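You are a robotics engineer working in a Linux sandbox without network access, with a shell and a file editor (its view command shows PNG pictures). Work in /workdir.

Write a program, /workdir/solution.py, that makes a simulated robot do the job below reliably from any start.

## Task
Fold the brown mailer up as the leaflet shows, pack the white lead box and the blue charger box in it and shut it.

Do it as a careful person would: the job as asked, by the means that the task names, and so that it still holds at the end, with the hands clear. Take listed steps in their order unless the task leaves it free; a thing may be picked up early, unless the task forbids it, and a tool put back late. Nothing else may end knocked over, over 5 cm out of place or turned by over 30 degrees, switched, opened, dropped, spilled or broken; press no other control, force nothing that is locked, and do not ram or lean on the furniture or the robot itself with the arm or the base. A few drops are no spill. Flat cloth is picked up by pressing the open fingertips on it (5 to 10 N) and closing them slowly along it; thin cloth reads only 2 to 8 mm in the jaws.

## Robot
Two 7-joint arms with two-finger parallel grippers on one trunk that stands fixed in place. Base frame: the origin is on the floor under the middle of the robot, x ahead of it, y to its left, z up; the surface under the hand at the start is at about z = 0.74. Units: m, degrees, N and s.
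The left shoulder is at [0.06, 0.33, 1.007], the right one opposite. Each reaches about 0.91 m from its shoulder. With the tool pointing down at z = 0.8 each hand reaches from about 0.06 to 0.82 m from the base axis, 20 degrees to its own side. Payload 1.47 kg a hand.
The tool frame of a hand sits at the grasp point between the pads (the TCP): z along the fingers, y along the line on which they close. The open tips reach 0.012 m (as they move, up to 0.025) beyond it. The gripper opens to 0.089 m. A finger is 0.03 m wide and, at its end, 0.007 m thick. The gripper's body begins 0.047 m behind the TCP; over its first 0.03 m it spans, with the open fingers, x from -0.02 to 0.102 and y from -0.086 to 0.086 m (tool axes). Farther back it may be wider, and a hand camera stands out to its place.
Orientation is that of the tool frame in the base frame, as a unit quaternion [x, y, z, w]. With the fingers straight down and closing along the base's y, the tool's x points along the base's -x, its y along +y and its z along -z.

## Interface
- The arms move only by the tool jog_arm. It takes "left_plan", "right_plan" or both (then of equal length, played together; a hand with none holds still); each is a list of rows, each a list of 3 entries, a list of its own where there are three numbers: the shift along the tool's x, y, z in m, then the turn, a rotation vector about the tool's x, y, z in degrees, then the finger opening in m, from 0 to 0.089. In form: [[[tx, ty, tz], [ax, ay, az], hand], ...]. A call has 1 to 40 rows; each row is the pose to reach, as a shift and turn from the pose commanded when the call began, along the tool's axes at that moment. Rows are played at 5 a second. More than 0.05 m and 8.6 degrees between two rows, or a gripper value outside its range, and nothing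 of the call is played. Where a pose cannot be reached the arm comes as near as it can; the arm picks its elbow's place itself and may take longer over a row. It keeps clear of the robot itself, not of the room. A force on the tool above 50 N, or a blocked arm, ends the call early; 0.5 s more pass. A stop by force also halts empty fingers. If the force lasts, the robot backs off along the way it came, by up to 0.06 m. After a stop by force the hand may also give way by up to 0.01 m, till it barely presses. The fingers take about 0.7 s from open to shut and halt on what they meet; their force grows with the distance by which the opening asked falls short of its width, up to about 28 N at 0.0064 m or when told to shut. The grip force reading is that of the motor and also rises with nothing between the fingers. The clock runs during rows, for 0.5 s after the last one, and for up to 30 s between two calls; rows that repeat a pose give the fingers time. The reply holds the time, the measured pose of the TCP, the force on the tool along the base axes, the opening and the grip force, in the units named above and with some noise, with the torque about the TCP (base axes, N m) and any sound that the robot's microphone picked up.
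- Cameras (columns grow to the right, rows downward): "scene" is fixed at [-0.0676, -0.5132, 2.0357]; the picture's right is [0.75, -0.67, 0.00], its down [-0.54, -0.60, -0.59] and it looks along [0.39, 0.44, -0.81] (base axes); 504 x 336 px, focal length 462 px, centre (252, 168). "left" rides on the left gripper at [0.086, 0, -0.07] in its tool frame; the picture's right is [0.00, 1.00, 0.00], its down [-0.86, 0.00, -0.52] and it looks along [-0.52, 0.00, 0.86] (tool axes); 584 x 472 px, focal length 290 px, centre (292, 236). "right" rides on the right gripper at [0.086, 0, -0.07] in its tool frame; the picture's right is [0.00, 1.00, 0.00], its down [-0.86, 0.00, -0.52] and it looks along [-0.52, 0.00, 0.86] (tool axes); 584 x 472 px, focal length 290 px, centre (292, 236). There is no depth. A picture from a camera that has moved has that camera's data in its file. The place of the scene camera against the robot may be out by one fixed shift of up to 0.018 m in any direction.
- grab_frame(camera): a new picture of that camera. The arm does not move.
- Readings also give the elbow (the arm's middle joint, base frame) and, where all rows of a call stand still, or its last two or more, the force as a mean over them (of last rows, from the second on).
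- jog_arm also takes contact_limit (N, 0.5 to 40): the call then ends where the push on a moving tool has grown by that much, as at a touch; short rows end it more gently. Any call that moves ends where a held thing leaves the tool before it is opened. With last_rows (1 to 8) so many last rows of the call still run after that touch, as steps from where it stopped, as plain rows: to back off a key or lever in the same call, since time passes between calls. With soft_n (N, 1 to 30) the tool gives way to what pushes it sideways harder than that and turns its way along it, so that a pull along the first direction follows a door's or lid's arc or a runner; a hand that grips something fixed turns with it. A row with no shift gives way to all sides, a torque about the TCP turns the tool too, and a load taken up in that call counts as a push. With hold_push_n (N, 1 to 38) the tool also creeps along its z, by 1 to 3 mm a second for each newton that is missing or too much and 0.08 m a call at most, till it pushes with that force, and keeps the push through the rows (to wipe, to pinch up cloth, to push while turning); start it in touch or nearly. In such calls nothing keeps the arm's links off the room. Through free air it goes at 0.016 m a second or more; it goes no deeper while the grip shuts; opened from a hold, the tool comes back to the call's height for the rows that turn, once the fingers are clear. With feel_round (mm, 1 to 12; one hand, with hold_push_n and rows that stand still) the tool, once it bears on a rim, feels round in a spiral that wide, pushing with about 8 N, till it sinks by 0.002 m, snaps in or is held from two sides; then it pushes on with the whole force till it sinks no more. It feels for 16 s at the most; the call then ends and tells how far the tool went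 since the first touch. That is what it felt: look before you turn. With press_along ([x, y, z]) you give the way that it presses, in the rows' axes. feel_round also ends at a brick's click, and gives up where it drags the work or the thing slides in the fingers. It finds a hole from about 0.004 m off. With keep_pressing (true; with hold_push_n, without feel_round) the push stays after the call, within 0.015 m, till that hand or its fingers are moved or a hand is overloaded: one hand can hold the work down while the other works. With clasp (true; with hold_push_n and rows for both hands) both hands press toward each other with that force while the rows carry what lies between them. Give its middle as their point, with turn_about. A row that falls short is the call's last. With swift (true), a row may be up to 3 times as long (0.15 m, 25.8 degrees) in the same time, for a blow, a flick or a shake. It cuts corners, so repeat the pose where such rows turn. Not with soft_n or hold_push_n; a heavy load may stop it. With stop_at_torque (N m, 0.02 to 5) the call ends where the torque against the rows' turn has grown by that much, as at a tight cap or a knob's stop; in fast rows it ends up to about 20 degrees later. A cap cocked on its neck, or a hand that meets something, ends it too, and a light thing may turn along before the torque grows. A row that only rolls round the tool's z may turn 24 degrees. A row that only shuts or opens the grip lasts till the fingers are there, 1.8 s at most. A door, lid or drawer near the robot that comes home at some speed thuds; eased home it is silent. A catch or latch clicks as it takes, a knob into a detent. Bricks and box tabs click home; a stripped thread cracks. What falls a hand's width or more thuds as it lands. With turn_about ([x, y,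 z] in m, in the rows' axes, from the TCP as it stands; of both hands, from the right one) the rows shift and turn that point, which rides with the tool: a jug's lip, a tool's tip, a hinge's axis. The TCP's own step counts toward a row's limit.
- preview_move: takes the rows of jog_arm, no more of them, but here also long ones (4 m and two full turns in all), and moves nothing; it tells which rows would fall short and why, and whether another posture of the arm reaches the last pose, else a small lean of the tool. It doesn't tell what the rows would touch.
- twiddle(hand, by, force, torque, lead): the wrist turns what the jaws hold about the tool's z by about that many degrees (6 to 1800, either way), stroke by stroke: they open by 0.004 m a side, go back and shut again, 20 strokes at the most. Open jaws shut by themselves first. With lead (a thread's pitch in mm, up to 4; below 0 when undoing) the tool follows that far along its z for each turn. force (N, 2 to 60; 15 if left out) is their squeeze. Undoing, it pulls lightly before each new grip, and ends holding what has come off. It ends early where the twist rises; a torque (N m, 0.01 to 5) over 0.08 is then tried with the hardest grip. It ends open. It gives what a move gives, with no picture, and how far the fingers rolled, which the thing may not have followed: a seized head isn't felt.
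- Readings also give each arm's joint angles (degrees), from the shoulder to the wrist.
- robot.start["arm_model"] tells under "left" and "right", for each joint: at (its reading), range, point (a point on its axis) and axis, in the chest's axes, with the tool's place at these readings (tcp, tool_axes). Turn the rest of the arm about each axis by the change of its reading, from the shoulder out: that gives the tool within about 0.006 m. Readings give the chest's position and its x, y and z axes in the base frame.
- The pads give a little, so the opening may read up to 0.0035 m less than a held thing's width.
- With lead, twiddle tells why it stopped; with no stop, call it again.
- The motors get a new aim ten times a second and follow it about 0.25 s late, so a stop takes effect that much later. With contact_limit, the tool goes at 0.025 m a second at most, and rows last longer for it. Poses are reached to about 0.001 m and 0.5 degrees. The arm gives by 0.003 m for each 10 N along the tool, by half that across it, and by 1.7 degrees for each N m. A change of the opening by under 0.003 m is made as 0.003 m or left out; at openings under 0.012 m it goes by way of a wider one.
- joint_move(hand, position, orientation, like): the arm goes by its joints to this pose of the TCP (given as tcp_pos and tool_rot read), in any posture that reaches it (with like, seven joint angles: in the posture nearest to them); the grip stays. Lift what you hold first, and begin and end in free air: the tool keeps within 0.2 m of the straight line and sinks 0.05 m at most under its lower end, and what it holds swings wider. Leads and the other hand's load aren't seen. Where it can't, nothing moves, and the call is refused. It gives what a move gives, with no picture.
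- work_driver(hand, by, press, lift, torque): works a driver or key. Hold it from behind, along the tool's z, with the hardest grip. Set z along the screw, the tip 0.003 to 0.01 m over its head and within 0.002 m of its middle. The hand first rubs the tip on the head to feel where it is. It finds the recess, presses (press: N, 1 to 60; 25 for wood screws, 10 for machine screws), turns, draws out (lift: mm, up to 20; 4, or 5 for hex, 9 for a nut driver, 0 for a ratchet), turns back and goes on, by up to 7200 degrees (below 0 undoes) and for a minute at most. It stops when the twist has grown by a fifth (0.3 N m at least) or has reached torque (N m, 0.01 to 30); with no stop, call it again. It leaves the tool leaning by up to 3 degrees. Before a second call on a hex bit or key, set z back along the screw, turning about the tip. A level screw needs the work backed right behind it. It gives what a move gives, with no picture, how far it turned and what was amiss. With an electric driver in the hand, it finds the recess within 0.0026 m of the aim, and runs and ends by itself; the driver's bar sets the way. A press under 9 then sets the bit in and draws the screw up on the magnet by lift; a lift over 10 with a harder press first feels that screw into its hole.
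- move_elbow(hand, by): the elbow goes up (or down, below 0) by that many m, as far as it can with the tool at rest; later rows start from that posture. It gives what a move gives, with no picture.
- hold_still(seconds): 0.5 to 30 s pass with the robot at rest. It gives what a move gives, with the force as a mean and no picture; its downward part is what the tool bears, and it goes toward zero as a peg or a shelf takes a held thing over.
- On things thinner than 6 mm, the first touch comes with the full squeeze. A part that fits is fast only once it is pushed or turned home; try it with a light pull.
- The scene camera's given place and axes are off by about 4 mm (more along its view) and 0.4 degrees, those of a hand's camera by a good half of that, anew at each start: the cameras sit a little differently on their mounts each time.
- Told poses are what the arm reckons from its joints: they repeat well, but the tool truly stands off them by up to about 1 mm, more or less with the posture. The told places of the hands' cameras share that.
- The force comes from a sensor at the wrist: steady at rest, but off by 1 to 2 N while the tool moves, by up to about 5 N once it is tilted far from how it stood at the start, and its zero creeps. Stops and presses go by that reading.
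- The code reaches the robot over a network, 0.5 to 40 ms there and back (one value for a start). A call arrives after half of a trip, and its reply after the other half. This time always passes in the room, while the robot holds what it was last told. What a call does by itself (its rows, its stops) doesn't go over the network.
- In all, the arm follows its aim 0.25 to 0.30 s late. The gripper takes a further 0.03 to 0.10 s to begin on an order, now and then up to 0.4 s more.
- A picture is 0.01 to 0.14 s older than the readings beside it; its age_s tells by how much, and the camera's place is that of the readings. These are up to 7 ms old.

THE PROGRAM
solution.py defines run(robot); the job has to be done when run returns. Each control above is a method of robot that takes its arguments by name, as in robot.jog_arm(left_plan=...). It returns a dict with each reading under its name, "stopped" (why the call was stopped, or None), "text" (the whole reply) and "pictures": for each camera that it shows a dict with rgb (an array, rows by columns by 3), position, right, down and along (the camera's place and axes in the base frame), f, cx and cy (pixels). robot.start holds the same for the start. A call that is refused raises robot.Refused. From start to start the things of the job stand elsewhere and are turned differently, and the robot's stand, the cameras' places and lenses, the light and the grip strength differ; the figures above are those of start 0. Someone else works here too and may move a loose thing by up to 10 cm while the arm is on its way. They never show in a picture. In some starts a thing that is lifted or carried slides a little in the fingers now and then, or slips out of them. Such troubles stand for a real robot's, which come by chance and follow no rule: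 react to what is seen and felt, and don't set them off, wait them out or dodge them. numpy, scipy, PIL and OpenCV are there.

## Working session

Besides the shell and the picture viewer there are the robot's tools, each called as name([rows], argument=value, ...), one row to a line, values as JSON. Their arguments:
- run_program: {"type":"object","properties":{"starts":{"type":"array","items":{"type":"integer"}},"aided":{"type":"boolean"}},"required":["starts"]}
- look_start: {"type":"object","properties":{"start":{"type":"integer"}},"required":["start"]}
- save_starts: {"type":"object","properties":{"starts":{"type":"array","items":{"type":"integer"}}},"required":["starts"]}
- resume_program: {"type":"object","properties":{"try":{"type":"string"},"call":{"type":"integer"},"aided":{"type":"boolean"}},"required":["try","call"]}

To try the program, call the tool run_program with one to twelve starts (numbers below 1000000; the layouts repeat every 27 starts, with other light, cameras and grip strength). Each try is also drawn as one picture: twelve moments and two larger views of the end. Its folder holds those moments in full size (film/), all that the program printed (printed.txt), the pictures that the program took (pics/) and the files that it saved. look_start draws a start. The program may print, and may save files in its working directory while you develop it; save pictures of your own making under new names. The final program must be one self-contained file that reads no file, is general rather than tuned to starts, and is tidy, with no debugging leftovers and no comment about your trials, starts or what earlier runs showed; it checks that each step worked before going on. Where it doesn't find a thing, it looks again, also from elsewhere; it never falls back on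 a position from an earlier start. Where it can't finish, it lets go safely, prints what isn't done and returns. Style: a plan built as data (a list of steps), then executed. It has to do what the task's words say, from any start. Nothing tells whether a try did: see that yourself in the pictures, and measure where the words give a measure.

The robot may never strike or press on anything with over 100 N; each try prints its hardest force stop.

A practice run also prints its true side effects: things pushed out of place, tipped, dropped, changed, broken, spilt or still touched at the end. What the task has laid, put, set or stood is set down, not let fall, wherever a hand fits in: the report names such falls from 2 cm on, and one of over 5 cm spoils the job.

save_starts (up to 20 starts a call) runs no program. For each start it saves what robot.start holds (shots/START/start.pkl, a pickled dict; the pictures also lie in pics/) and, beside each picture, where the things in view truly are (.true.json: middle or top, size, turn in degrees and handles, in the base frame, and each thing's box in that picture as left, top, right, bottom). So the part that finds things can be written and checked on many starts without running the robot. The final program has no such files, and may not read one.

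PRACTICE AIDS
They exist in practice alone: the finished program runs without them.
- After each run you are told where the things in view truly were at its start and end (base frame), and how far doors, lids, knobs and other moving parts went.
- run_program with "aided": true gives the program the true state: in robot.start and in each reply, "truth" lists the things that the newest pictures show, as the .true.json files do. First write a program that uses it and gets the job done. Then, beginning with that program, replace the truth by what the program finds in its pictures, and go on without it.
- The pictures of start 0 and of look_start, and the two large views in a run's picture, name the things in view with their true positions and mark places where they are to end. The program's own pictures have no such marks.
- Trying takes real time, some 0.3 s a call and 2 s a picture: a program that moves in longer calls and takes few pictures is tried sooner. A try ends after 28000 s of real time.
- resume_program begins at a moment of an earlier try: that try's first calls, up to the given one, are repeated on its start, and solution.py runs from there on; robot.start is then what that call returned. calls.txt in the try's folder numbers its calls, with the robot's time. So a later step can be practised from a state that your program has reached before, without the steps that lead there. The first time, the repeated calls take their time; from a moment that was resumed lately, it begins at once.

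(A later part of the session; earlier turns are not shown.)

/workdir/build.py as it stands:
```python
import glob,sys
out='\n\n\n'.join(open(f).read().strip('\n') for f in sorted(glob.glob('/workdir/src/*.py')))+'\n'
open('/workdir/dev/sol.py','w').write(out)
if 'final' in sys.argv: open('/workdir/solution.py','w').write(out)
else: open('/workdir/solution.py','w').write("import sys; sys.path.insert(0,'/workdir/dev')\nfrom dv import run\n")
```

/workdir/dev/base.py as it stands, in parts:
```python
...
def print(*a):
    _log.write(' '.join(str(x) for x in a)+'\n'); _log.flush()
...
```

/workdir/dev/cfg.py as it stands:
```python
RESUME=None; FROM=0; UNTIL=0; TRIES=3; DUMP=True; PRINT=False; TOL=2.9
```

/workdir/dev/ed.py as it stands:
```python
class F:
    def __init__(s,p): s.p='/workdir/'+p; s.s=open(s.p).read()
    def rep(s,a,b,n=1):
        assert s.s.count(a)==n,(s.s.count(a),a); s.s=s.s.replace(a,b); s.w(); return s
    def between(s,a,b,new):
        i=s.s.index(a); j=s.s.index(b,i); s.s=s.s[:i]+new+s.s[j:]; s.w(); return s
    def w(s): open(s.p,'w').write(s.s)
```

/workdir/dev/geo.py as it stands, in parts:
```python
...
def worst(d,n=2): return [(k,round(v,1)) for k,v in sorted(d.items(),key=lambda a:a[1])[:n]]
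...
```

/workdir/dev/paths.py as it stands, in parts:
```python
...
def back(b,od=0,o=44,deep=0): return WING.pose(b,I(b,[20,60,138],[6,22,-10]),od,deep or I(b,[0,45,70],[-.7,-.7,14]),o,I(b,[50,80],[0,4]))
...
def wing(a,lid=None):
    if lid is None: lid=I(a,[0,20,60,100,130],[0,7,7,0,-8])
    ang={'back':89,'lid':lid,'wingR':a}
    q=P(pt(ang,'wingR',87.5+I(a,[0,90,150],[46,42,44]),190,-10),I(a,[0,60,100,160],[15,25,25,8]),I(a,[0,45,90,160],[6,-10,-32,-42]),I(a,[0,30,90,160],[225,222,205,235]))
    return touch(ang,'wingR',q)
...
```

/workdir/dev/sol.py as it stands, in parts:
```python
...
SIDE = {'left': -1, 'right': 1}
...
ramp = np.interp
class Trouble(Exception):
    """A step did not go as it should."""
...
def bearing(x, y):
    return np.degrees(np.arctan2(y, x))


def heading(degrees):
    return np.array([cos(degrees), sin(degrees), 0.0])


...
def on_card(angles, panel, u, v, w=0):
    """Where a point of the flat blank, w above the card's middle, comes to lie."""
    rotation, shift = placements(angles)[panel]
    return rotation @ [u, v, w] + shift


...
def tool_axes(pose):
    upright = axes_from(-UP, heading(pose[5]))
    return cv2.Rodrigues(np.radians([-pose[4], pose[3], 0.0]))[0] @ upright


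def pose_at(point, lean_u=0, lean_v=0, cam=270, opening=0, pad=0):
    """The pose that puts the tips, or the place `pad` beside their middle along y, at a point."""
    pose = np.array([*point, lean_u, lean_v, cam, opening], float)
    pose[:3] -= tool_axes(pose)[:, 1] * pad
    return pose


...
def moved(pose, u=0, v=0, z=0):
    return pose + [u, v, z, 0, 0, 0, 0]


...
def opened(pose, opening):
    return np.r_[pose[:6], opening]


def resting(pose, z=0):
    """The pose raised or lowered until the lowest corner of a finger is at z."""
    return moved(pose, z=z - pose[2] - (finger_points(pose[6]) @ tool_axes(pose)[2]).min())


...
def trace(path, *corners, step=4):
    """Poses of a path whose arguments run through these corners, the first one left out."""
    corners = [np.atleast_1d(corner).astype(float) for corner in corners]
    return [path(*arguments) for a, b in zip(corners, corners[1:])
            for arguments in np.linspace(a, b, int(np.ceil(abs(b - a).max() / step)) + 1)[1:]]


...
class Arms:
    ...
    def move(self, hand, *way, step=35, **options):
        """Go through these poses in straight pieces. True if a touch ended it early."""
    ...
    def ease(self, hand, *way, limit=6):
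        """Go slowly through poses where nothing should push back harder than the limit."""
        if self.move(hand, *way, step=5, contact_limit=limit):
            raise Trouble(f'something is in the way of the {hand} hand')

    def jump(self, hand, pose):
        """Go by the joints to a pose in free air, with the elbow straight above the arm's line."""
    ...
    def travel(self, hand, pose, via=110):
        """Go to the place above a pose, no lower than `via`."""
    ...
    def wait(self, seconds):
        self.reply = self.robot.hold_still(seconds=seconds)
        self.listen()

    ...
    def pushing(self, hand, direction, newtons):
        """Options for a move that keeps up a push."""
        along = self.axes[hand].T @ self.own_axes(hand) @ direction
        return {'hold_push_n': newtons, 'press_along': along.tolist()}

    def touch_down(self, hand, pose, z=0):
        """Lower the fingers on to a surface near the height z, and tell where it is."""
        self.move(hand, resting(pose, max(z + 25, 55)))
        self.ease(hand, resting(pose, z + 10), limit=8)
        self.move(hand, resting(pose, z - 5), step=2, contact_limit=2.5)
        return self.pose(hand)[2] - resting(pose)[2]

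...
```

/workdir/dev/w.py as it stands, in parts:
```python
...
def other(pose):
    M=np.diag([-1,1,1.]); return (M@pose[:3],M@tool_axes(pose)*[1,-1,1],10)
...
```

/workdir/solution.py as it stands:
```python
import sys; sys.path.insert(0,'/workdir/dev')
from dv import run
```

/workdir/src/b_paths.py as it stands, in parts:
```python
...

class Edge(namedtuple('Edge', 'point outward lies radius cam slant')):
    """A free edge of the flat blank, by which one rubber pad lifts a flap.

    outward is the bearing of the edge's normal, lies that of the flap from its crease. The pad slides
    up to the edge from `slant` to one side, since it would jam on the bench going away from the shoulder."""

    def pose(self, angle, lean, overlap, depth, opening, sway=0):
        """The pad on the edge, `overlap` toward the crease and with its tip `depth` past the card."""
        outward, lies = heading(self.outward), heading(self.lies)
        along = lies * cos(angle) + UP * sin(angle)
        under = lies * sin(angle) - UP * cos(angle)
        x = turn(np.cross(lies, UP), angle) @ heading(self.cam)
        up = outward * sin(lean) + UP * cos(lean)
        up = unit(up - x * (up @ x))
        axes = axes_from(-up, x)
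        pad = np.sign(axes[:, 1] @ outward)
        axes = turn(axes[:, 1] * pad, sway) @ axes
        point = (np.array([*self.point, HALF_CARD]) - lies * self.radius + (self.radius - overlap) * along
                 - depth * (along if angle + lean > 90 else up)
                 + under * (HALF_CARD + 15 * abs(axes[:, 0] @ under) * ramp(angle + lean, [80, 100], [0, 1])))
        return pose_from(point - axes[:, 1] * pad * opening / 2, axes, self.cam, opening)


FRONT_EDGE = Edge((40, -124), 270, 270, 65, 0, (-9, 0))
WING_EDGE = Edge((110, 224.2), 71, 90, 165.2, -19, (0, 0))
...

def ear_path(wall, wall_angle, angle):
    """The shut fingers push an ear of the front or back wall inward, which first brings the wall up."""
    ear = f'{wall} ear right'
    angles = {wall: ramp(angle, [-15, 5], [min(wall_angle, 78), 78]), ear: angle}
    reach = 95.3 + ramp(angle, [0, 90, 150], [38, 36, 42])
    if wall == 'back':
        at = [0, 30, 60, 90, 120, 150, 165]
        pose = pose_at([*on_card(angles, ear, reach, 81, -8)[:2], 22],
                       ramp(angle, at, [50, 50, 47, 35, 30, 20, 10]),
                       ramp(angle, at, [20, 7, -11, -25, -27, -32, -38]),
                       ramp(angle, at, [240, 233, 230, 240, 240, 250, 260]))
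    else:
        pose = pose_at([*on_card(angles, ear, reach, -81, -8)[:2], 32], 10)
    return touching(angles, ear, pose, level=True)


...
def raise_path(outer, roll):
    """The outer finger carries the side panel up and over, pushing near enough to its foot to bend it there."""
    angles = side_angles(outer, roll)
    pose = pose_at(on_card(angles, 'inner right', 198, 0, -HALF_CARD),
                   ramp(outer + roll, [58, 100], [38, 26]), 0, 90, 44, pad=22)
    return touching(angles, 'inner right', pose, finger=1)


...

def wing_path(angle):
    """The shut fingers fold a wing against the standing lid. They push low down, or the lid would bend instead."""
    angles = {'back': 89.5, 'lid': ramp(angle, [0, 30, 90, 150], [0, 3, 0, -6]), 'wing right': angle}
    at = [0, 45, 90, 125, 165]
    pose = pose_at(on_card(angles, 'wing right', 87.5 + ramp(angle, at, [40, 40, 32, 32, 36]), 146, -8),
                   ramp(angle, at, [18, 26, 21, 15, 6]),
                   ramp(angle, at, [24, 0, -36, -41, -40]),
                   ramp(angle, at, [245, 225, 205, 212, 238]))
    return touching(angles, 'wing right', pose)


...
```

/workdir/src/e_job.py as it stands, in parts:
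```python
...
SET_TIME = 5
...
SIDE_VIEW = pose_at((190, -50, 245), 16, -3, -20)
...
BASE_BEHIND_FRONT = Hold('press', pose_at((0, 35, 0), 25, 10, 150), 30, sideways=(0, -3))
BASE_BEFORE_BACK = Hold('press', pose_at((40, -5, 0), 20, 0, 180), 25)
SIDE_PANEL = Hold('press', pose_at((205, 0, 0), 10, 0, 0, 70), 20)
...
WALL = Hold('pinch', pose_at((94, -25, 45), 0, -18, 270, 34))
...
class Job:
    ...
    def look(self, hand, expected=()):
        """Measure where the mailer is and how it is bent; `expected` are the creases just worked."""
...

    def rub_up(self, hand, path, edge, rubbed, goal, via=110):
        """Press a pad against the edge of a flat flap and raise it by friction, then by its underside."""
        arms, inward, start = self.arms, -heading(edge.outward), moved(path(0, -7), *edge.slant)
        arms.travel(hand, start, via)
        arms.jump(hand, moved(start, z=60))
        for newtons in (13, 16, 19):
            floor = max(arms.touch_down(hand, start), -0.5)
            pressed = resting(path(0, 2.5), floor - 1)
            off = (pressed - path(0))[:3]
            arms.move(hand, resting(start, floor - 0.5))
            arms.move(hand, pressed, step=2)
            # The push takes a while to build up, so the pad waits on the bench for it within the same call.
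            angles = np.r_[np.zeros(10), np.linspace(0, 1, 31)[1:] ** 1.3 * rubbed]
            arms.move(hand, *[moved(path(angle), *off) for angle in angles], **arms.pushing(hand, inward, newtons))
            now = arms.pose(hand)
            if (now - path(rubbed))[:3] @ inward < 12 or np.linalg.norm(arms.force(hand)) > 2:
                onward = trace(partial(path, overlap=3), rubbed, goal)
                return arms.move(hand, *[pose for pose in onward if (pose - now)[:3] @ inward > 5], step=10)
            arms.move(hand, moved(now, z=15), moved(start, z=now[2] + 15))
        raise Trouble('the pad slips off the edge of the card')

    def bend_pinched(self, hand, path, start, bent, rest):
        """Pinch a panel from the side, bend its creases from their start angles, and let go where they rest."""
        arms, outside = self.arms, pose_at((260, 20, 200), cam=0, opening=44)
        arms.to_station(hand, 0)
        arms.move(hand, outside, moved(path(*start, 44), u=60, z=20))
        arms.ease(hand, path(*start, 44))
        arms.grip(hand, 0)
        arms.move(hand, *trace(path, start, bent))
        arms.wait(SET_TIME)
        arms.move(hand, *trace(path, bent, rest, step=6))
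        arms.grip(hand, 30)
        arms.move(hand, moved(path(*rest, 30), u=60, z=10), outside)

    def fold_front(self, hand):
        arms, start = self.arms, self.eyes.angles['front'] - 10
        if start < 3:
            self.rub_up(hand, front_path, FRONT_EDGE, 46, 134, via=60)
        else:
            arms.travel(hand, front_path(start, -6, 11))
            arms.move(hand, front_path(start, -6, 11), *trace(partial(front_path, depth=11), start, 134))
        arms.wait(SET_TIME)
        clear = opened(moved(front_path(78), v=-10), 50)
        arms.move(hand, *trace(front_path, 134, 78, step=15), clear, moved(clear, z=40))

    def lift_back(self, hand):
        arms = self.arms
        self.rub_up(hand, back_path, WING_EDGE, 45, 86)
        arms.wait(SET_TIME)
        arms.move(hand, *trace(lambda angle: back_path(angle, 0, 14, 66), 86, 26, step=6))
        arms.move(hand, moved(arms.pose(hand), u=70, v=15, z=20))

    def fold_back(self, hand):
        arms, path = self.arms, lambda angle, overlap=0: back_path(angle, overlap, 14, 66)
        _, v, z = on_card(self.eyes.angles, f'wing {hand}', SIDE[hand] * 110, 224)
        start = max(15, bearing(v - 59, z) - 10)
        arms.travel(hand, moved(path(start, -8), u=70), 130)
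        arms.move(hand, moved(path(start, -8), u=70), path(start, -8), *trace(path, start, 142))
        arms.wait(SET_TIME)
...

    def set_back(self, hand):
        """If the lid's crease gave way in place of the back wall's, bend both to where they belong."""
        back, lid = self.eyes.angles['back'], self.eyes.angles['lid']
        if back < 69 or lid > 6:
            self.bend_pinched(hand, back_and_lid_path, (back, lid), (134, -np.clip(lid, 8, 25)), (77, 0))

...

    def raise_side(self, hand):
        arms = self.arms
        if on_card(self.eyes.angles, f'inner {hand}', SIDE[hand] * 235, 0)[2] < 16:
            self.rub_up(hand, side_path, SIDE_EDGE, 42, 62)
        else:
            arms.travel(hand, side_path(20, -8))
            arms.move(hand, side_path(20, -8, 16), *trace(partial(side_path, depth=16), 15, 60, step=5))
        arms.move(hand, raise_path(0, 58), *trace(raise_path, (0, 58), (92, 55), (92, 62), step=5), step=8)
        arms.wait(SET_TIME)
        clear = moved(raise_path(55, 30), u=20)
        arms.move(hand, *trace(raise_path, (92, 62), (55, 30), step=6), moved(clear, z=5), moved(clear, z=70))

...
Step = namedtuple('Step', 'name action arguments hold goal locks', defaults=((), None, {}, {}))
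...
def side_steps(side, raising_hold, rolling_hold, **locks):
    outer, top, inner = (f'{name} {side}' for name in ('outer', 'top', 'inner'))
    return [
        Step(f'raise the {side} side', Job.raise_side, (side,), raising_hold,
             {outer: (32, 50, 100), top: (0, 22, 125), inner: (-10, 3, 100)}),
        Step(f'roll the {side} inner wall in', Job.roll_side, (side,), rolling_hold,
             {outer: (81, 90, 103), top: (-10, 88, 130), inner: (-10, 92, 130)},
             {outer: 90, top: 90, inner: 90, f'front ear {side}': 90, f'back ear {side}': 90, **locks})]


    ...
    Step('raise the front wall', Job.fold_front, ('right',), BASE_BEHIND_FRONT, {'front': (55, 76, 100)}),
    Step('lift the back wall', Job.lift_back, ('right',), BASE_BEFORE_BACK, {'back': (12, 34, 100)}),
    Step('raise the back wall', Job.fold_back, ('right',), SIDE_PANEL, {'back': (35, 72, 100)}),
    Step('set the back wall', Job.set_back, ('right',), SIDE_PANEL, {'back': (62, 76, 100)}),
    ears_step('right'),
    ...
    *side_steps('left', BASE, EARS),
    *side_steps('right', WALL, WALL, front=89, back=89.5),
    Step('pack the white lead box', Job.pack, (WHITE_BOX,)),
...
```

```bash
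cd /workdir && dev/S 2 140
```

```text
/workdir/runs/081_start4/
0 find the mailer and the boxes @0 t22 [456.  27. -82.] 
1 make room on the right @18 t82 [456.  27. -82.] 
2 make room on the left @42 t119 [456.  27. -82.] 
3 lay the blank square @72 t146 [431.   1. -89.] 
4 raise the front wall @87 t205 [435.   1. -87.] front=75
5 lift the back wall @113 t282 [427.   4. -90.] back=6 lid=17
!! Could not lift the back wall: the back crease stands at 11 degrees
5 lift the back wall @153 t365 [421.   7. -92.] back=25
6 raise the back wall @187 t414 [422.   4. -92.] back=64
7 set the back wall @208 t445 [422.   4. -92.] back=73 lid=0
8 turn in the right ears @221 t529 [422.   5. -92.] front=69 back=63 fearR=86 bearR=84
9 turn in the left ears @255 t609 [422.   4. -92.] fearL=86 bearL=83
10 raise the left side @286 t636 [423.  -4. -92.] innerL=27
!! Could not raise the left side: a hand met something hard
10 raise the left side @302 t697 [423.  -4. -92.] outerL=52
11 roll the left inner wall in @328 t777 [420.   2. -91.] front=88 back=86 lid=-8 fearL=90 bearL=90 outerL=90 topL=89 innerL=90 fearR=73 
12 raise the right side @358 t845 [420.   1. -91.] lid=-2 innerR=43
!! Could not raise the right side: the outer right crease stands at 11 degrees
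12 raise the right side @393 t899 [419.   0. -92.] outerR=3 topR=3
!! Could not raise the right side: the outer right crease stands at 8 degrees
12 raise the right side @421 t954 [419.  -1. -92.] topR=3
!! Could not raise the right side: the outer right crease stands at 8 degrees
!! Not done: raise the right side; roll the right inner wall in; pack the white lead box; make room behind it; pack the blue charger box;
/workdir/runs/081_start5/
0 find the mailer and the boxes @0 t22 [ 373.   90. -122.] 
1 make room on the right @18 t86 [ 373.   90. -122.] 
2 make room on the left @42 t86 [ 373.   90. -122.] 
3 lay the blank square @42 t132 [392.   2. -91.] 
4 raise the front wall @66 t210 [400.   1. -88.] front=72
5 lift the back wall @99 t291 [390.   5. -90.] back=15 lid=23
6 raise the back wall @134 t342 [391.   3. -91.] back=58 lid=30
7 set the back wall @156 t374 [390.   3. -91.] back=72 lid=1
!! Could not set the back wall: the back crease stands at 62 degrees
7 set the back wall @175 t386 [390.   3. -91.] 
8 turn in the right ears @178 t470 [390.   3. -91.] front=66 back=63 fearR=86 bearR=85
9 turn in the left ears @209 t555 [390.   3. -91.] fearL=87 bearL=83
10 raise the left side @240 t581 [391.  -4. -91.] outerL=6 topL=5 innerL=40
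!! Could not raise the left side: a hand met something hard
10 raise the left side @256 t644 [391.  -4. -91.] outerL=52
11 roll the left inner wall in @283 t726 [389.  -1. -90.] front=87 back=86 lid=-8 fearL=90 bearL=90 outerL=90 topL=90 innerL=90 fearR=81 
12 raise the right side @315 t793 [389.  -2. -90.] lid=-3 innerR=42
!! Could not raise the right side: the outer right crease stands at 11 degrees
12 raise the right side @350 t847 [389.  -4. -90.] outerR=7 topR=2
!! Could not raise the right side: the outer right crease stands at 11 degrees
12 raise the right side @378 t903 [389.  -4. -91.] outerR=8
!! Could not raise the right side: the outer right crease stands at 11 degrees
!! Not done: raise the right side; roll the right inner wall in; pack the white lead box; make room behind it; pack the blue charger box;
```

```bash
cd /workdir && dev/G 081_start4 10 11 200 | sed -n '5,12p;28,42p'; dev/G 081_start4 12 13 160 | sed -n '12,26p'; grep -n "innerL\|innerR" runs/079_start5/log.txt | sed 's/|[lr]F\[[^]]*\]//; s/ j\[[^]]*\]//;s/  */ /g' | head -8 | cut -c1-150
```

```text
293 t623 l[219.9 3.2 3.4] F[ 0 -0 0] o44 STOP 
294 t624 l[220.4 3.6 3.2] F[1 1 2] o44 
295 t626 l[212.9 0.6 3 ] F[4 1 6] o45/2N 
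296 t634 l[188.3 -0.7 53.5] F[12 -5 8] o46/6N topL=11 innerL=34 AT[422 2 -92 0] 
297 t636 l[178.4 0.9 59 ] F[ 0 -0 1] o56 topL=0 innerL=27 AT[423 -4 -92 0] STOP [' 3 (left hand): the force on the tool passed its limit at 50 N (the readings are from after the stop); the commanded p
## 10 raise the left side @286 t636 [423 -4 -92] innerL=27
## !! Could not raise the left side: a hand met something hard
298 t637 l[177.4 2.4 59.1] F[ 0 -1 1] o70 
322 t688 hold |rF[-2 -0 24] 
323 t690 l[143.2 -0.3 170.2] F[ 0 -1 1] o44 fearL=86 bearL=83 topL=1 innerL=28 
326 t696 l[190 -50.6 245.3] F[-0 -0 0] o0/23N 
 >30 follow True sh0.98 err[-0.4 1.4 -0.2] outerL=52/52 topL=25/1 innerL=3/28
## 10 raise the left side @302 t697 [423 -4 -92] outerL=52
== step 11 roll the left inner wall in from call 328
376 t813 r[220.4 2.4 3.4] F[-0 0 3] o44 
377 t814 r[211.7 -0.3 3.5] F[2 1 3] o45 
378 t823 r[182.3 0.5 56.1] F[11 -2 9] o46/5N topR=10 innerR=37 AT[419 8 -91 0] 
379 t824 r[178.4 1.5 58.1] F[19 -6 21] o47/9N topR=0 innerR=51 
380 t830 r[41.9 -1.7 93.2] F[ 0 -0 0] o44 AT[420 1 -91 0] 
381 t835 hold 
382 t838 r[143.2 0.1 169.9] F[ 0 -0 0] o44 innerR=43 
385 t844 r[190.1 -50.5 245.3] F[ 0 0 -0] o0/22N 
 >34 follow True sh0.89 err[ 0.1 0.5 -0.7] fearR=83/72 bearR=82/67 outerR=11/-0 topR=20/0 innerR=3/43
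## 12 raise the right side @358 t845 [420 1 -91] lid=-2 innerR=43
## !! Could not raise the right side: the outer right crease stands at 11 degrees
388 t847 r[191.7 -49.3 245.3] F[0 0 0] o14 
389 t848 r[191.7 -49.3 245.3] F[0 0 0] o14 
391 t851 l[ 94.9 -26.6 45.3] F[-0 0 -0] o34 
392 t853 l[ 94.4 -26.2 109.4] F[ 0 0 -0] o34 
277:281 t630 l[187.3 0.3 55. ] F[11. -5. 10.] o46/6N topL=9 innerL=38 AT[387. 0. -93. 0.] 
278:282 t631 l[164.8 0.2 53.1] F[-1. -1. 0.] o44 outerL=4 innerL=55 
285: >26 follow True sh0.88 err[-0.7 -0.7 0.5] outerL=8/2 topL=20/7 innerL=-0/55
286:## 9 raise the left side @271 t651 [387. 0. -93.] topL=7 innerL=55
292:295 t662 r[289.9 0.3 169.9] F[ 0. -0. 0.] o0/21N topL=-1 innerL=32 
295: >27 follow True sh0.91 err[-1. -0.6 0.5] outerL=5/2 topL=22/-1 innerL=3/32
303: >28 follow True sh0.90 err[-1.1 -0.3 0.4] topL=22/-1 innerL=3/32
307:311 t692 l[170. 0.6 56.3] F[-0. -0. -0.] o44 outerL=10 topL=5 innerL=48 
```

```bash
cd /workdir && dev/G 081_start4 12 13 160 | sed -n '28,48p'; dev/G 081_start5 10 11 160 | tail -16; dev/G 074_start3 9 10 160 | tail -13;  dev/G 074_start3 11 12 160 | tail -10
```

```text
394 t856 r[189.9 -50.4 244.1] F[0 0 0] o0/23N 
 >35 follow True sh0.91 err[ 1.2 0.4 -0.8] fearR=83/72 bearR=82/67 outerR=8/0 topR=25/-1 innerR=3/43
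398 t862 l[ 93.2 -24.7 110 ] F[ 0 -0 0] o34 
399 t865 l[ 94.8 -24.6 44 ] F[-0 0 -0] o34 
400 t867 l[ 94.9 -24.4 43.5] F[-0 0 -0] o10/28N 
401 t868 r[189.1 -50.9 243.8] F[0 0 0] o0/23N 
 >36 follow True sh0.90 err[0.4 0.5 0 ] fearR=83/72 bearR=82/67 topR=25/-1 innerR=3/43
406 t876 r[217.9 0.5 109.4] F[ 0 0 -0] o44 
407 t879 r[175.3 0 53.7] F[1 0 0] o44 outerR=3 innerR=55 
408 t884 r[45.8 0.5 95 ] F[ 0 -0 0] o44 
409 t890 hold 
410 t892 r[143.4 -1.1 169.5] F[ 0 -0 0] o44 innerR=44 
413 t898 r[190.1 -49.8 244.4] F[0 0 0] o0/22N 
 >37 follow True sh0.91 err[ 0.7 0.3 -0.1] fearR=83/72 bearR=83/67 outerR=8/3 topR=26/3 innerR=3/44
## 12 raise the right side @393 t899 [419 0 -92] outerR=3 topR=3
## !! Could not raise the right side: the outer right crease stands at 8 degrees
416 t902 r[190.1 -49.1 244.3] F[0 0 0] o14 
417 t902 r[190.1 -49.1 244.3] F[0 0 0] o14 
419 t906 l[ 95.5 -24.2 43.9] F[-0 0 0] o34 
420 t907 l[ 95.1 -24.3 111.1] F[-1 0 -0] o34 
== step 12 raise the right side from call 421
264 t602 r[40.3 0.9 59.9] F[-0 -1 -0] o0/20N 
265 t605 r[39.8 -0.2 14.5] F[-0 -0 -0] o0/19N 
266 t607 r[39.6 -0 8 ] F[-0 -1 -0] o0/19N STOP 
267 t609 r[39.7 -0.1 7.6] F[-2 -3 26] o0/19N 
268 t610 r[39.8 0 7.6] F[-0 -1 26] o0/19N 
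269 t613 l[190.2 -50.5 244.8] F[-1 -1 0] o0/20N 
 >23 follow True sh0.87 err[-1.5 0.2 -0.1] topL=15/1 innerL=3/29
274 t620 l[218.2 0.7 109.5] F[-1 -0 0] o44 
275 t623 l[175.7 -0.3 52.9] F[-0 -1 0] o44 outerL=6 topL=6 innerL=47 
276 t628 l[46.4 0.1 95.9] F[-1 -1 2] o44 fearL=102 bearL=101 outerL=95 
277 t634 hold |rF[ 0 -1 26] 
278 t637 l[143.3 0 170.8] F[-2 -1 0] o44 fearL=87 bearL=83 topL=1 innerL=29 
281 t643 l[189.6 -50 245.6] F[-2 -0 -0] o0/20N 
 >24 follow True sh0.92 err[-1.2 -0 -0.1] outerL=52/52 topL=26/1 innerL=3/29
## 10 raise the left side @256 t644 [391 -4 -91] outerL=52
== step 11 roll the left inner wall in from call 283
243 t532 l[221.3 0.1 3.3] F[ 0 -2 3] o44 
244 t534 l[211.2 0.9 3.6] F[ 2 -0 3] o44 
245 t542 l[199.7 1 40.5] F[ 9 -0 3] o46/5N topL=14 innerL=16 
246 t544 l[183.1 0.3 63.4] F[ 4 -0 2] o44 innerL=39 
247 t547 hold |rF[-1 -1 24] 
248 t549 l[213.2 -0.2 30.5] F[-0 0 -0] o44 topL=1 innerL=18 
249 t557 l[ 32.7 0.2 108.7] F[1 1 2] o44 fearL=97 bearL=96 outerL=93 topL=15 innerL=40 
250 t562 hold |rF[-0 -1 24] 
251 t565 l[141.9 -0.4 167 ] F[ 0 0 -0] o44 fearL=86 topL=5 innerL=21 
254 t571 l[189.9 -50.5 245 ] F[ 0 0 -0] o0/23N 
 >23 follow True sh0.96 err[ 0.3 0.6 -0.2] outerL=51/51 topL=23/5 innerL=3/21
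## 9 raise the left side @235 t572 [430 3 -92] outerL=51 topL=5 innerL=21
== step 10 roll the left inner wall in from call 256
331 t746 r[190.4 -49.3 245.2] F[ 1 -1 0] o0/22N 
 >29 follow True sh0.97 err[2 0.5 0.5] outerR=-4/0 topR=20/-1 innerR=3/21
336 t754 r[217.4 -0.5 110 ] F[ 0 -0 0] o44 
337 t761 r[ 33.4 0.2 110.5] F[ 1 -0 2] o44 topL=88 innerL=93 outerR=90 topR=12 innerR=48 
338 t767 hold 
339 t769 r[143.7 -0 167.1] F[ 0 -0 0] o44 topR=1 innerR=24 
342 t776 r[190.5 -50.4 245.2] F[ 0 -0 0] o0/21N 
 >30 follow True sh0.99 err[ 1.1 0.8 -0.5] outerR=47/90 topR=26/1 innerR=3/24
## 11 raise the right side @324 t776 [428 2 -90] fearR=86 outerR=90 innerR=24
== step 12 roll the right inner wall in from call 344
```

```bash
cd /workdir && dev/G 081_start4 11 12 200 | grep -n "ear\|front" ; dev/G 081_start5 11 12 200 | grep -n "ear\|front";  dev/G 074_start3 10 11 200 | grep -n "ear\|front"; dev/G 074_start1 10 11 200 | grep -n "ear\|front"; ls runs/081_start4/pics | sed -n '1,3p;$p'; ls runs/081_start4/pics | wc -l; ls runs/081_start4/film
```

```text
4:333 t718 r[99.3 1.6 60.8] F[-0 0 5] o61 front=88 back=81 
9:341 t741 l[81.9 19.7 31.1] F[-4 1 1] o40 fearL=90 bearL=90 outerL=90 topL=15 innerL=134 AT[423 -8 -92 0] 
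10:342 t745 l[95.6 19.9 25 ] F[-3 -0 -0] o14/4N topL=50 innerL=124 fearR=79 bearR=76 AT[423 -2 -92 0] 
17:349 t758 l[102.1 7.4 13.6] F[-4 7 28] o10/28N topL=77 innerL=104 fearR=74 bearR=67 AT[418 3 -91 0] 
18:350 t759 l[102 7.6 13.2] F[ 1 -5 28] o10/28N topL=80 innerL=100 ['heard: click, click']
23: >32 follow True sh1.00 err[-0.6 0.8 -0.3] outerL=90/90 topL=94/89 innerL=92/90 fearR=83/73 bearR=82/66
24:## 11 roll the left inner wall in @328 t777 [420 2 -91] front=88 back=86 lid=-8 fearL=90 bearL=90 outerL=90 topL=89 innerL=90 fearR=73 bearR=66
4:288 t659 r[99 0.8 59.7] F[ 0 -0 4] o60 front=87 back=82 
9:296 t686 l[82.4 18.2 30.5] F[-1 -0 -1] o38 fearL=90 bearL=90 outerL=90 topL=17 innerL=133 AT[391 -6 -91 0] STOP [' 38 (left hand): LEFT
18:305 t704 l[96.7 19.4 14.7] F[ 1 -2 38] o9/25N bearR=82 
19:306 t706 l[97.8 17.6 14 ] F[-4 8 37] o10/25N topL=76 innerL=104 fearR=83 
20:307 t707 l[98 17.1 13.6] F[-1 -2 30] o9/26N topL=80 innerL=100 ['heard: click, click']
22:309 t713 l[96.6 16.6 12.7] F[-3 -0 30] o28 back=85 topL=91 bearR=78 AT[389 -2 -90 0] 
27:## 11 roll the left inner wall in @283 t726 [389 -1 -90] front=87 back=86 lid=-8 fearL=90 bearL=90 outerL=90 topL=90 innerL=90 fearR=81 bearR=77
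4:261 t587 r[100.2 0.8 60.6] F[ 1 -0 4] o60 front=90 back=82 wingR=1 
8:268 t608 l[80.6 20.9 31.7] F[ 2 -0 0] o40 fearL=90 bearL=90 outerL=90 topL=17 innerL=128 AT[429 1 -92 0] 
19:279 t630 l[97 16.2 13.3] F[-2 1 32] o10/28N ['heard: click, click']
22:282 t639 l[ 98.4 12.7 101.2] F[ 0 0 -0] o28 lid=-5 fearR=82 
25:## 10 roll the left inner wall in @256 t649 [428 4 -91] front=90 back=85 lid=-5 fearL=90 bearL=90 outerL=90 topL=89 innerL=90 fearR=82 bearR=82
4:224 t504 r[99.2 1.3 61.7] F[-1 1 6] o62 front=89 back=77 lid=10 
8:231 t526 l[79.6 21 34.6] F[2 1 5] o43/5N fearL=90 bearL=90 outerL=90 topL=16 innerL=125 
10:233 t531 l[93.8 22.3 27.8] F[-1 0 7] o19/22N topL=42 fearR=83 AT[419 1 -93 0] 
15:238 t540 l[97.7 16.2 15.2] F[ 1 -6 29] o14 topL=68 innerL=108 bearR=84 
19:242 t549 l[99.3 15.8 13.1] F[-2 3 30] o13 topL=85 innerL=95 ['heard: click, click']
24:## 10 roll the left inner wall in @219 t564 [418 3 -92] front=88 back=84 lid=-3 fearL=90 bearL=90 outerL=90 topL=86 innerL=94 fearR=81 bearR=82 wingR=-1
000_left.json
000_left.png
000_right.json
494_right.png
90
00_0s.png
01_66s.png
02_89s.png
03_126s.png
04_162s.png
05_230s.png
06_296s.png
07_416s.png
08_520s.png
09_719s.png
10_842s.png
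11_964s.png
```

```bash
cd /workdir && dev/G 081_start5 4 5 130 | sed -n '12,27p'; dev/G 081_start4 4 5 130 | sed -n '13,17p';  dev/G 081_start5 7 8 130 | head -22;
```

```text
82 t163 r[ 31.2 -113.8 12.7] F[-0 -0 -0] o36 
83 t165 r[ 30.8 -113.1 3.5] F[ 0 -0 -0] o36 STOP 
84 t166 r[ 30.9 -113.1 3.5] F[ 0 0 -0] o36 
85 t168 r[ 39 -104.4 3.3] F[-2 -3 4] o37 
86 t176 r[ 41 -21 56.3] F[ 0 0 -0] o36 AT[396 1 -89 0] 
87 t178 r[ 31 -113.1 74.3] F[ 1 0 -0] o36 
88 t179 r[ 31.2 -113.1 57.5] F[ 0 0 -0] o36 
89 t182 r[ 30.8 -113 12.9] F[ 0 -0 -0] o36 
90 t184 r[ 31.3 -113.2 3.3] F[ 1 0 -0] o36 STOP 
91 t184 r[ 31 -112.7 3.5] F[1 0 2] o36 
92 t186 r[ 39.1 -103.9 3.3] F[-1 -2 2] o36 
93 t195 r[ 41.8 -73.9 50.8] F[ 4 -15 9] o39/8N front=45 AT[400 1 -88 0] 
94 t199 r[38.9 -2.8 45.2] F[-0 -3 3] o37 front=124 
95 t205 hold |rF[-1 -3 2] 
96 t207 r[ 39.4 -58.9 99.3] F[ 0 -0 -0] o50 front=72 
97 t209 r[189.7 -50.5 245.7] F[ 1 -0 -0] o0/20N 
103 t176 r[ 30.9 -113.6 12.8] F[0 0 0] o36 
104 t178 r[ 31 -113.8 2.8] F[ 0 -2 0] o36 STOP 
105 t179 r[ 30.4 -112.2 2.9] F[0 1 3] o36 
106 t181 r[ 37.8 -105.4 2.7] F[-4 -5 4] o37/2N 
107 t190 r[ 41.2 -81.7 49.3] F[ 3 -12 6] o38/6N front=42 AT[435 1 -87 0] 
== step 7 set the back wall from call 156
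159 t349 r[172.8 92.5 140.6] F[ 0 -1 -0] o44 
160 t352 r[110.8 91.8 120.8] F[ 0 -1 -1] o44 
161 t354 r[110.9 92.4 122 ] F[-1 1 2] o3/22N lid=26 
162 t358 r[111.7 -8.3 109.8] F[ 2 -5 11] o3/22N 
163 t364 hold |rF[ 2 -5 10] 
164 t366 r[111.3 86.8 126.7] F[ 1 -0 4] o3/22N lid=1 
165 t368 r[111.1 87.1 126 ] F[ 0 -1 -0] o30 back=72 
166 t371 r[259.6 19.8 199.8] F[-0 -0 -0] o43 
167 t373 r[189.7 -50.2 245.5] F[-1 -1 -1] o0/20N 
 >16 follow True sh0.76 err[-1.2 -0.7 0.4] back=62/72 lid=17/1
## 7 set the back wall @156 t374 [390 3 -91] back=72 lid=1
## !! Could not set the back wall: the back crease stands at 62 degrees
170 t377 r[189.5 -47.2 246.2] F[-0 -0 -0] o14 
171 t377 r[189.6 -47.2 246.2] F[-0 -0 -0] o14 
173 t380 l[206.5 0.2 13.1] F[-1 -0 -0] o70 STOP [' 5 (left hand): LEFT
174 t382 l[206.3 3.5 118 ] F[-0 -0 0] o70 
== step 7 set the back wall from call 175
176 t385 r[190.2 -50.6 243.7] F[-0 -0 -1] o0/19N 
 >17 follow True sh0.81 err[-0.6 -0.4 0.3] back=65/72 lid=13/1
## 7 set the back wall @175 t386 [390 3 -91] 
== step 8 turn in the right ears from call 178
```

```bash
cd /workdir && cp -r src bak/src_081 && cat > dev/e1.py <<'E'
from ed import F
b=F('src/b_paths.py')
b.rep("'point outward lies radius cam slant'","'panel point outward lies radius cam slant'")
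b.between("FRONT_EDGE = Edge","def ear_path",'''FRONT_EDGE = Edge('front', (40, -124), 270, 270, 65, 0, (-9, 0))
WING_EDGE = Edge('wing {}', (110, 224.2), 71, 90, 165.2, -19, (0, 0))
SIDE_EDGE = Edge('inner {}', (235, 0), 0, 0, 68, 90, (0, 3))


def front_path(angle, overlap=0, depth=11):
    return FRONT_EDGE.pose(angle, ramp(angle, [10, 45, 90, 134], [7, 15, 10, 0]), overlap, depth, 36,
                           ramp(angle, [45, 100], [0, -20]))


def back_path(angle, overlap=0, depth=22):
    """The back wall is raised by the far edge of a lid wing."""
    return WING_EDGE.pose(angle, ramp(angle, [15, 45, 60, 138], [6, 20, 22, -10]), overlap, depth, 66,
                          ramp(angle, [50, 80], [0, 4]))


def side_path(angle, overlap=0, depth=16):
    """The side panel is lifted by its end, which bends its two outermost creases."""
    return SIDE_EDGE.pose(angle, ramp(angle, [10, 45], [7, 22]), overlap, depth, 44)


''')
b.rep('''def wing_path''','''def nudge_ears_path(u):
    """One finger on the outside of each ear."""
    return pose_at((u, 0, 30), 15, -15, 0, 30)


def wing_path''')
e=F('src/e_job.py')
e.between('    def rub_up','    def bend_pinched','''    def rub_up(self, hand, edge, path, newtons):
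        """Press a pad against the edge of a flat flap, raise it by friction and let it spring back."""
        arms, path = self.arms, partial(path, depth=-0.8)
        start = moved(path(0, -7), *edge.slant)
        arms.travel(hand, start)
        arms.jump(hand, moved(start, z=60))
        floor = max(arms.touch_down(hand, start), -0.5)
        pressed = resting(path(0, 2.5), floor - 1)
        arms.move(hand, resting(start, floor - 0.5))
        arms.move(hand, pressed, step=2)
        # The push takes a while to build up, so the pad waits on the bench for it within the same call.
        angles = np.r_[np.zeros(10), np.linspace(0, 1, 31)[1:] ** 1.3 * 44]
        arms.move(hand, *[path(angle) + pressed - path(0) for angle in angles],
                  **arms.pushing(hand, -heading(edge.outward), newtons))
        now = arms.pose(hand)
        arms.move(hand, np.r_[path(0, -20)[:2], now[2] + 10, now[3:]], step=10)

    def lift(self, hand, edge, path, expected):
        """Bend a flap up until a finger fits under its edge; tells where that edge then is."""
        forces = [19, 13, 16, 13]
        while True:
            point = on_card(self.eyes.angles, edge.panel.format(hand), SIDE[hand] * edge.point[0], edge.point[1])
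            if point[2] > 0.23 * edge.radius:
                return point
            if not forces:
                raise Trouble('the pad slips off the edge of the card')
            self.rub_up(hand, edge, path, forces.pop())
            self.look(hand, expected)

''')
e.between('    def fold_front','    def set_back','''    def fold_front(self, hand):
        arms = self.arms
        self.lift(hand, FRONT_EDGE, front_path, {'front': 22})
        start = max(13, self.eyes.angles['front'] - 10)
        arms.travel(hand, front_path(start, -7))
        arms.move(hand, moved(front_path(start, -7), z=15))
        arms.move(hand, front_path(start, -7), *trace(front_path, start, 138), step=8)
        arms.wait(SET_TIME)
        clear = opened(moved(front_path(78), v=-10), 50)
        arms.move(hand, *trace(front_path, 138, 78, step=15), clear, moved(clear, z=40))

    def lift_back(self, hand):
        return self.lift(hand, WING_EDGE, back_path, {'back': 15, 'lid': 5})

    def fold_back(self, hand):
        arms, (_, v, z) = self.arms, self.lift_back(hand)
        start = max(11, bearing(v - 59, z) - 8)
        arms.travel(hand, moved(back_path(start, -8), u=70), 130)
        arms.move(hand, moved(back_path(start, -8), u=70, z=10), back_path(start, -8), *trace(back_path, start, 142))
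        arms.wait(SET_TIME)
        arms.move(hand, *trace(back_path, 142, 66, step=6))
        arms.move(hand, moved(arms.pose(hand), u=90, z=30))

''')
e.rep("(134, -np.clip(lid, 8, 25))","(140, -np.clip(lid, 8, 25))")
e.between('    def raise_side','        arms.move(hand, raise_path(0, 58)','''    def nudge_ears(self, hand):
        """Push back ears that stand out over the side panel, or they would block it."""
        self.arms.travel(hand, nudge_ears_path(160))
        self.arms.ease(hand, nudge_ears_path(160), nudge_ears_path(85), limit=10)
        self.arms.wait(SET_TIME)
        self.arms.move(hand, nudge_ears_path(140))

    def raise_side(self, hand):
        arms = self.arms
        self.lift(hand, SIDE_EDGE, side_path, {f'inner {hand}': 24})
        arms.travel(hand, side_path(17, -8))
        arms.move(hand, moved(side_path(17, -8), z=15))
        arms.move(hand, side_path(17, -8), *trace(side_path, 17, 60, step=5), step=8)
''')
e.rep("self.arms.move(hand, nudge_ears_path(140))","self.arms.move(hand, nudge_ears_path(130))")
e.rep("BASE_BEFORE_BACK, {'back': (12, 34, 100)})","BASE_BEFORE_BACK)")
e.rep("{'back': (62, 76, 100)}","{'back': (58, 76, 100), 'lid': (-10, 0, 20)}")
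e.rep("top: (0, 22, 125), inner: (-10, 3, 100)","inner: (-10, 25, 125)")
e.rep("    *side_steps('right'","    Step('push the right ears in again', Job.nudge_ears, ('right',), WALL),\n    *side_steps('right'")
e.rep("pose_at((40, -5, 0), 20, 0, 180), 25)","pose_at((40, -5, 0), 20, 0, 180), 30, sideways=(-1, 2.5))")
E
cd dev && python3 e1.py && cd .. && python3 build.py && cat > dev/t5.py <<'E'
from w import *
for d in (14,22):
  for a in (11,30,60,80,100,120,142):
    p=back_path(a,0,d); g={'front':75,'back':a}
    print(d,a,p[:6],geo.worst(geo.clear(g,p[:3],tool_axes(p),66,skip=['wingR']),2),round(geo.clear(g,p[:3],tool_axes(p),66,2).get('wingR',99)),'hh%.0f'%geo.hh((p[:3],tool_axes(p),66),other(SIDE_PANEL.pose)))
p=moved(back_path(44,0,-.8),*-80*heading(71)); print('hh',geo.hh((p[:3],tool_axes(p),66),other(BASE_BEFORE_BACK.pose)))
for z in (0,30,60,110):
  p=moved(front_path(0,-7,-.8),-9,0,z); print('hhf',z,geo.hh((p[:3],tool_axes(p),36),other(BASE_BEHIND_FRONT.pose)))
for t in np.linspace(0,1,6):
  p=moved(front_path(44,-20,-.8),0,0,0); p[2]=110; p=p*(1-t)+t*SIDE_VIEW; print('hhv',round(geo.hh((p[:3],tool_axes(p),36),other(BASE_BEHIND_FRONT.pose))),end=' ')
print()
g={**G,'outerR':0,'topR':0,'innerR':0}
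for u in (160,130,110,85):
  p=nudge_ears_path(u); print(u,geo.worst(geo.clear(g,p[:3],tool_axes(p),30,skip=['fearR','bearR']),3),geo.worst(geo.clear(g,p[:3],tool_axes(p),30,2),2),geo.hh((p[:3],tool_axes(p),30),other(WALL.pose)))
p=moved(nudge_ears_path(130),z=80); print(geo.worst(geo.clear(g,p[:3],tool_axes(p),30)))
E
cd dev && python3 t5.py
```

```text
14 11 [ 98. 189.  21.   5.   5. -18.] [('lid', 2.2), ('tuck', 13.8)] 23 hh262
14 30 [ 99. 169.  77.  13.  10. -16.] [('lid', 6.5), ('tuck', 13.7)] 23 hh269
14 60 [104. 108. 143.  20.  19.  -7.] [('lid', 3.5), ('tuck', 14.2)] 24 hh266
14 80 [111.  55. 158.  23.  13.  -2.] [('lid', 6.8), ('tuck', 19.6)] 25 hh271
14 100 [113.   2. 154.  22.   7.   4.] [('lid', 6.9), ('tuck', 20.4)] 27 hh267
14 120 [115. -47. 132.  20.   1.  10.] [('lid', 7.0), ('tuck', 21.7)] 29 hh263
14 142 [118. -91.  91.  17.  -4.  15.] [('lid', 7.1), ('tuck', 23.4)] 33 hh265
22 11 [ 98. 189.  13.   5.   5. -18.] [('lid', -1.3), ('table', 8.2)] 15 hh262
22 30 [ 97. 168.  69.  13.  10. -16.] [('lid', 6.5), ('tuck', 13.7)] 16 hh268
22 60 [101. 105. 136.  20.  19.  -7.] [('lid', 3.4), ('tuck', 14.3)] 17 hh261
22 80 [111.  53. 150.  23.  13.  -2.] [('lid', 6.8), ('tuck', 22.7)] 18 hh269
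22 100 [113.   3. 146.  22.   7.   4.] [('lid', 6.9), ('tuck', 24.0)] 21 hh266
22 120 [115. -43. 125.  20.   1.  10.] [('lid', 7.0), ('tuck', 26.1)] 25 hh263
22 142 [118. -84.  87.  17.  -4.  15.] [('lid', 7.1), ('tuck', 29.1)] 31 hh264
hh 46.374501700221096
hhf 0 59.14721080257797
hhf 30 67.32397064413642
hhf 60 82.95573991431048
hhf 110 97.86684404334893
hhv 94 hhv 110 hhv 138 hhv 171 hhv 192 hhv 216 
160 [('innerR', 17.8), ('topR', 18.1), ('outerR', 19.8)] [('wingR', 29.2), ('table', 56.2)] 171.3489833931011
130 [('wingR', 13.0), ('outerR', 17.8), ('table', 20.8)] [('wingR', 13.0), ('fearR', 28.5)] 141.6931190345286
110 [('wingR', 12.4), ('front', 15.2), ('outerR', 17.8)] [('fearR', 8.6), ('wingR', 12.4)] 122.01605316373602
85 [('front', 3.7), ('wingR', 12.4), ('lid', 15.1)] [('fearR', -1.5), ('front', 3.7)] 97.60450189186388
[('wingR', 32.4), ('fearR', 47.0)]
```

```bash
cd /workdir && cat > dev/e1.py <<'E'
from ed import F
b=F('src/b_paths.py')
b.between("def front_path","def side_path",'''def front_path(angle, overlap=0, depth=11):
    lean = min(ramp(angle + 2 * depth, [10, 45], [7, 15]), ramp(angle, [45, 90, 134], [15, 10, 0]))
    return FRONT_EDGE.pose(angle, lean, overlap, depth, 36, ramp(angle, [45, 100], [0, -20]))


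def back_path(angle, overlap=0, depth=22):
    """The back wall is raised by the far edge of a lid wing."""
    lean = min(ramp(angle + depth, [15, 48], [6, 22]), ramp(angle, [60, 138], [22, -10]))
    return WING_EDGE.pose(angle, lean, overlap, depth, 66, ramp(angle, [50, 80], [0, 4]))


''')
b.rep("pose_at((u, 0, 30), 15, -15, 0, 30)","pose_at((u, 0, 38), 15, -12, 0, 30)")
e=F('src/e_job.py')
e.rep("max(13, self.eyes.angles['front'] - 10)","max(13, self.eyes.angles['front'] - 4)")
e.rep("start = max(11, bearing(v - 59, z) - 8)","start = bearing(v - 59, z) - 2")
e.rep("moved(back_path(start, -8), u=70), 130","moved(back_path(start, -12), u=70), 130").rep("moved(back_path(start, -8), u=70, z=10), back_path(start, -8)","moved(back_path(start, -12), u=70, z=10), back_path(start, -12)")
E
cd dev && python3 e1.py && cd .. && python3 build.py && cat > dev/t5.py <<'E'
from w import *
for rest in (14,20,35,55,70):
  p=back_path(rest-2,-12); print(rest,min(geo.worst(geo.clear({'back':rest},(moved(p,u=u,z=u/7))[:3],tool_axes(p),66),1)[0][::-1] for u in range(0,71,5)), geo.worst(geo.clear({'back':rest},p[:3],tool_axes(p),66),2))
for rest in (14,22,35,50):
  p=front_path(max(13,rest-4),-7); print('f',rest,min(geo.worst(geo.clear({'front':rest},moved(p,z=z)[:3],tool_axes(p),36),1)[0][::-1] for z in range(0,40,2)))
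for rest in (14,22,35,45):
  p=side_path(17,-8); print('s',rest,min(geo.worst(geo.clear({'innerR':rest},moved(p,z=z)[:3],tool_axes(p),44),1)[0][::-1] for z in range(0,40,2)))
g={**G,'outerR':0,'topR':0,'innerR':0,'fearR':120,'bearR':120}
p=nudge_ears_path(85); print(geo.worst(geo.clear(g,p[:3],tool_axes(p),30,2),3))
E
cd dev && python3 t5.py
```

```text
14 (2.8, 'lid') [('lid', 2.8), ('wingR', 3.0)]
20 (9.4, 'lid') [('lid', 9.4), ('wingR', 12.1)]
35 (9.9, 'lid') [('lid', 9.9), ('wingR', 11.1)]
55 (8.6, 'wingR') [('wingR', 8.6), ('lid', 9.6)]
70 (5.8, 'wingR') [('wingR', 6.5), ('lid', 7.3)]
f 14 (2.1, 'front')
f 22 (4.2, 'front')
f 35 (4.9, 'front')
f 50 (5.0, 'front')
s 14 (2.8, 'innerR')
s 22 (1.4, 'innerR')
s 35 (-1.3, 'innerR')
s 45 (-1.5, 'innerR')
[('fearR', 6.9), ('wingR', 8.4), ('lid', 11.5)]
```

```bash
cd /workdir && cat > dev/e1.py <<'E'
from ed import F
e=F('src/e_job.py')
e.rep("tells where that edge then is.","tells the angle at which to go under it.")
e.rep('''            point = on_card(self.eyes.angles, edge.panel.format(hand), SIDE[hand] * edge.point[0], edge.point[1])
            if point[2] > 0.23 * edge.radius:
                return point
''','''            _, _, z = on_card(self.eyes.angles, edge.panel.format(hand), SIDE[hand] * edge.point[0], edge.point[1])
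            if z > 0.23 * edge.radius:
                return np.degrees(np.arcsin(np.clip(z - 5, 16, 0.82 * edge.radius) / edge.radius))
''')
e.rep('''        arms = self.arms
        self.lift(hand, FRONT_EDGE, front_path, {'front': 22})
        start = max(13, self.eyes.angles['front'] - 4)
''','''        arms, start = self.arms, self.lift(hand, FRONT_EDGE, front_path, {'front': 22})
''')
e.rep('''        arms, (_, v, z) = self.arms, self.lift_back(hand)
        start = bearing(v - 59, z) - 2
''','''        arms, start = self.arms, self.lift_back(hand)
''')
e.rep('''        arms = self.arms
        self.lift(hand, SIDE_EDGE, side_path, {f'inner {hand}': 24})
        arms.travel(hand, side_path(17, -8))
        arms.move(hand, moved(side_path(17, -8), z=15))
        arms.move(hand, side_path(17, -8), *trace(side_path, 17, 60, step=5), step=8)
''','''        arms, start = self.arms, max(17, self.lift(hand, SIDE_EDGE, side_path, {f'inner {hand}': 24}) - 3)
        arms.travel(hand, side_path(start, -10))
        arms.move(hand, moved(side_path(start, -10), z=15))
        arms.move(hand, side_path(start, -10), *trace(side_path, start, 60, step=5), step=8)
''')
E
cd dev && python3 e1.py && cd .. && python3 build.py && echo "RESUME=None; FROM=0; UNTIL=15; TRIES=2; DUMP=True; PRINT=False; TOL=2.9" > dev/cfg.py
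```

```text
(no output)
```

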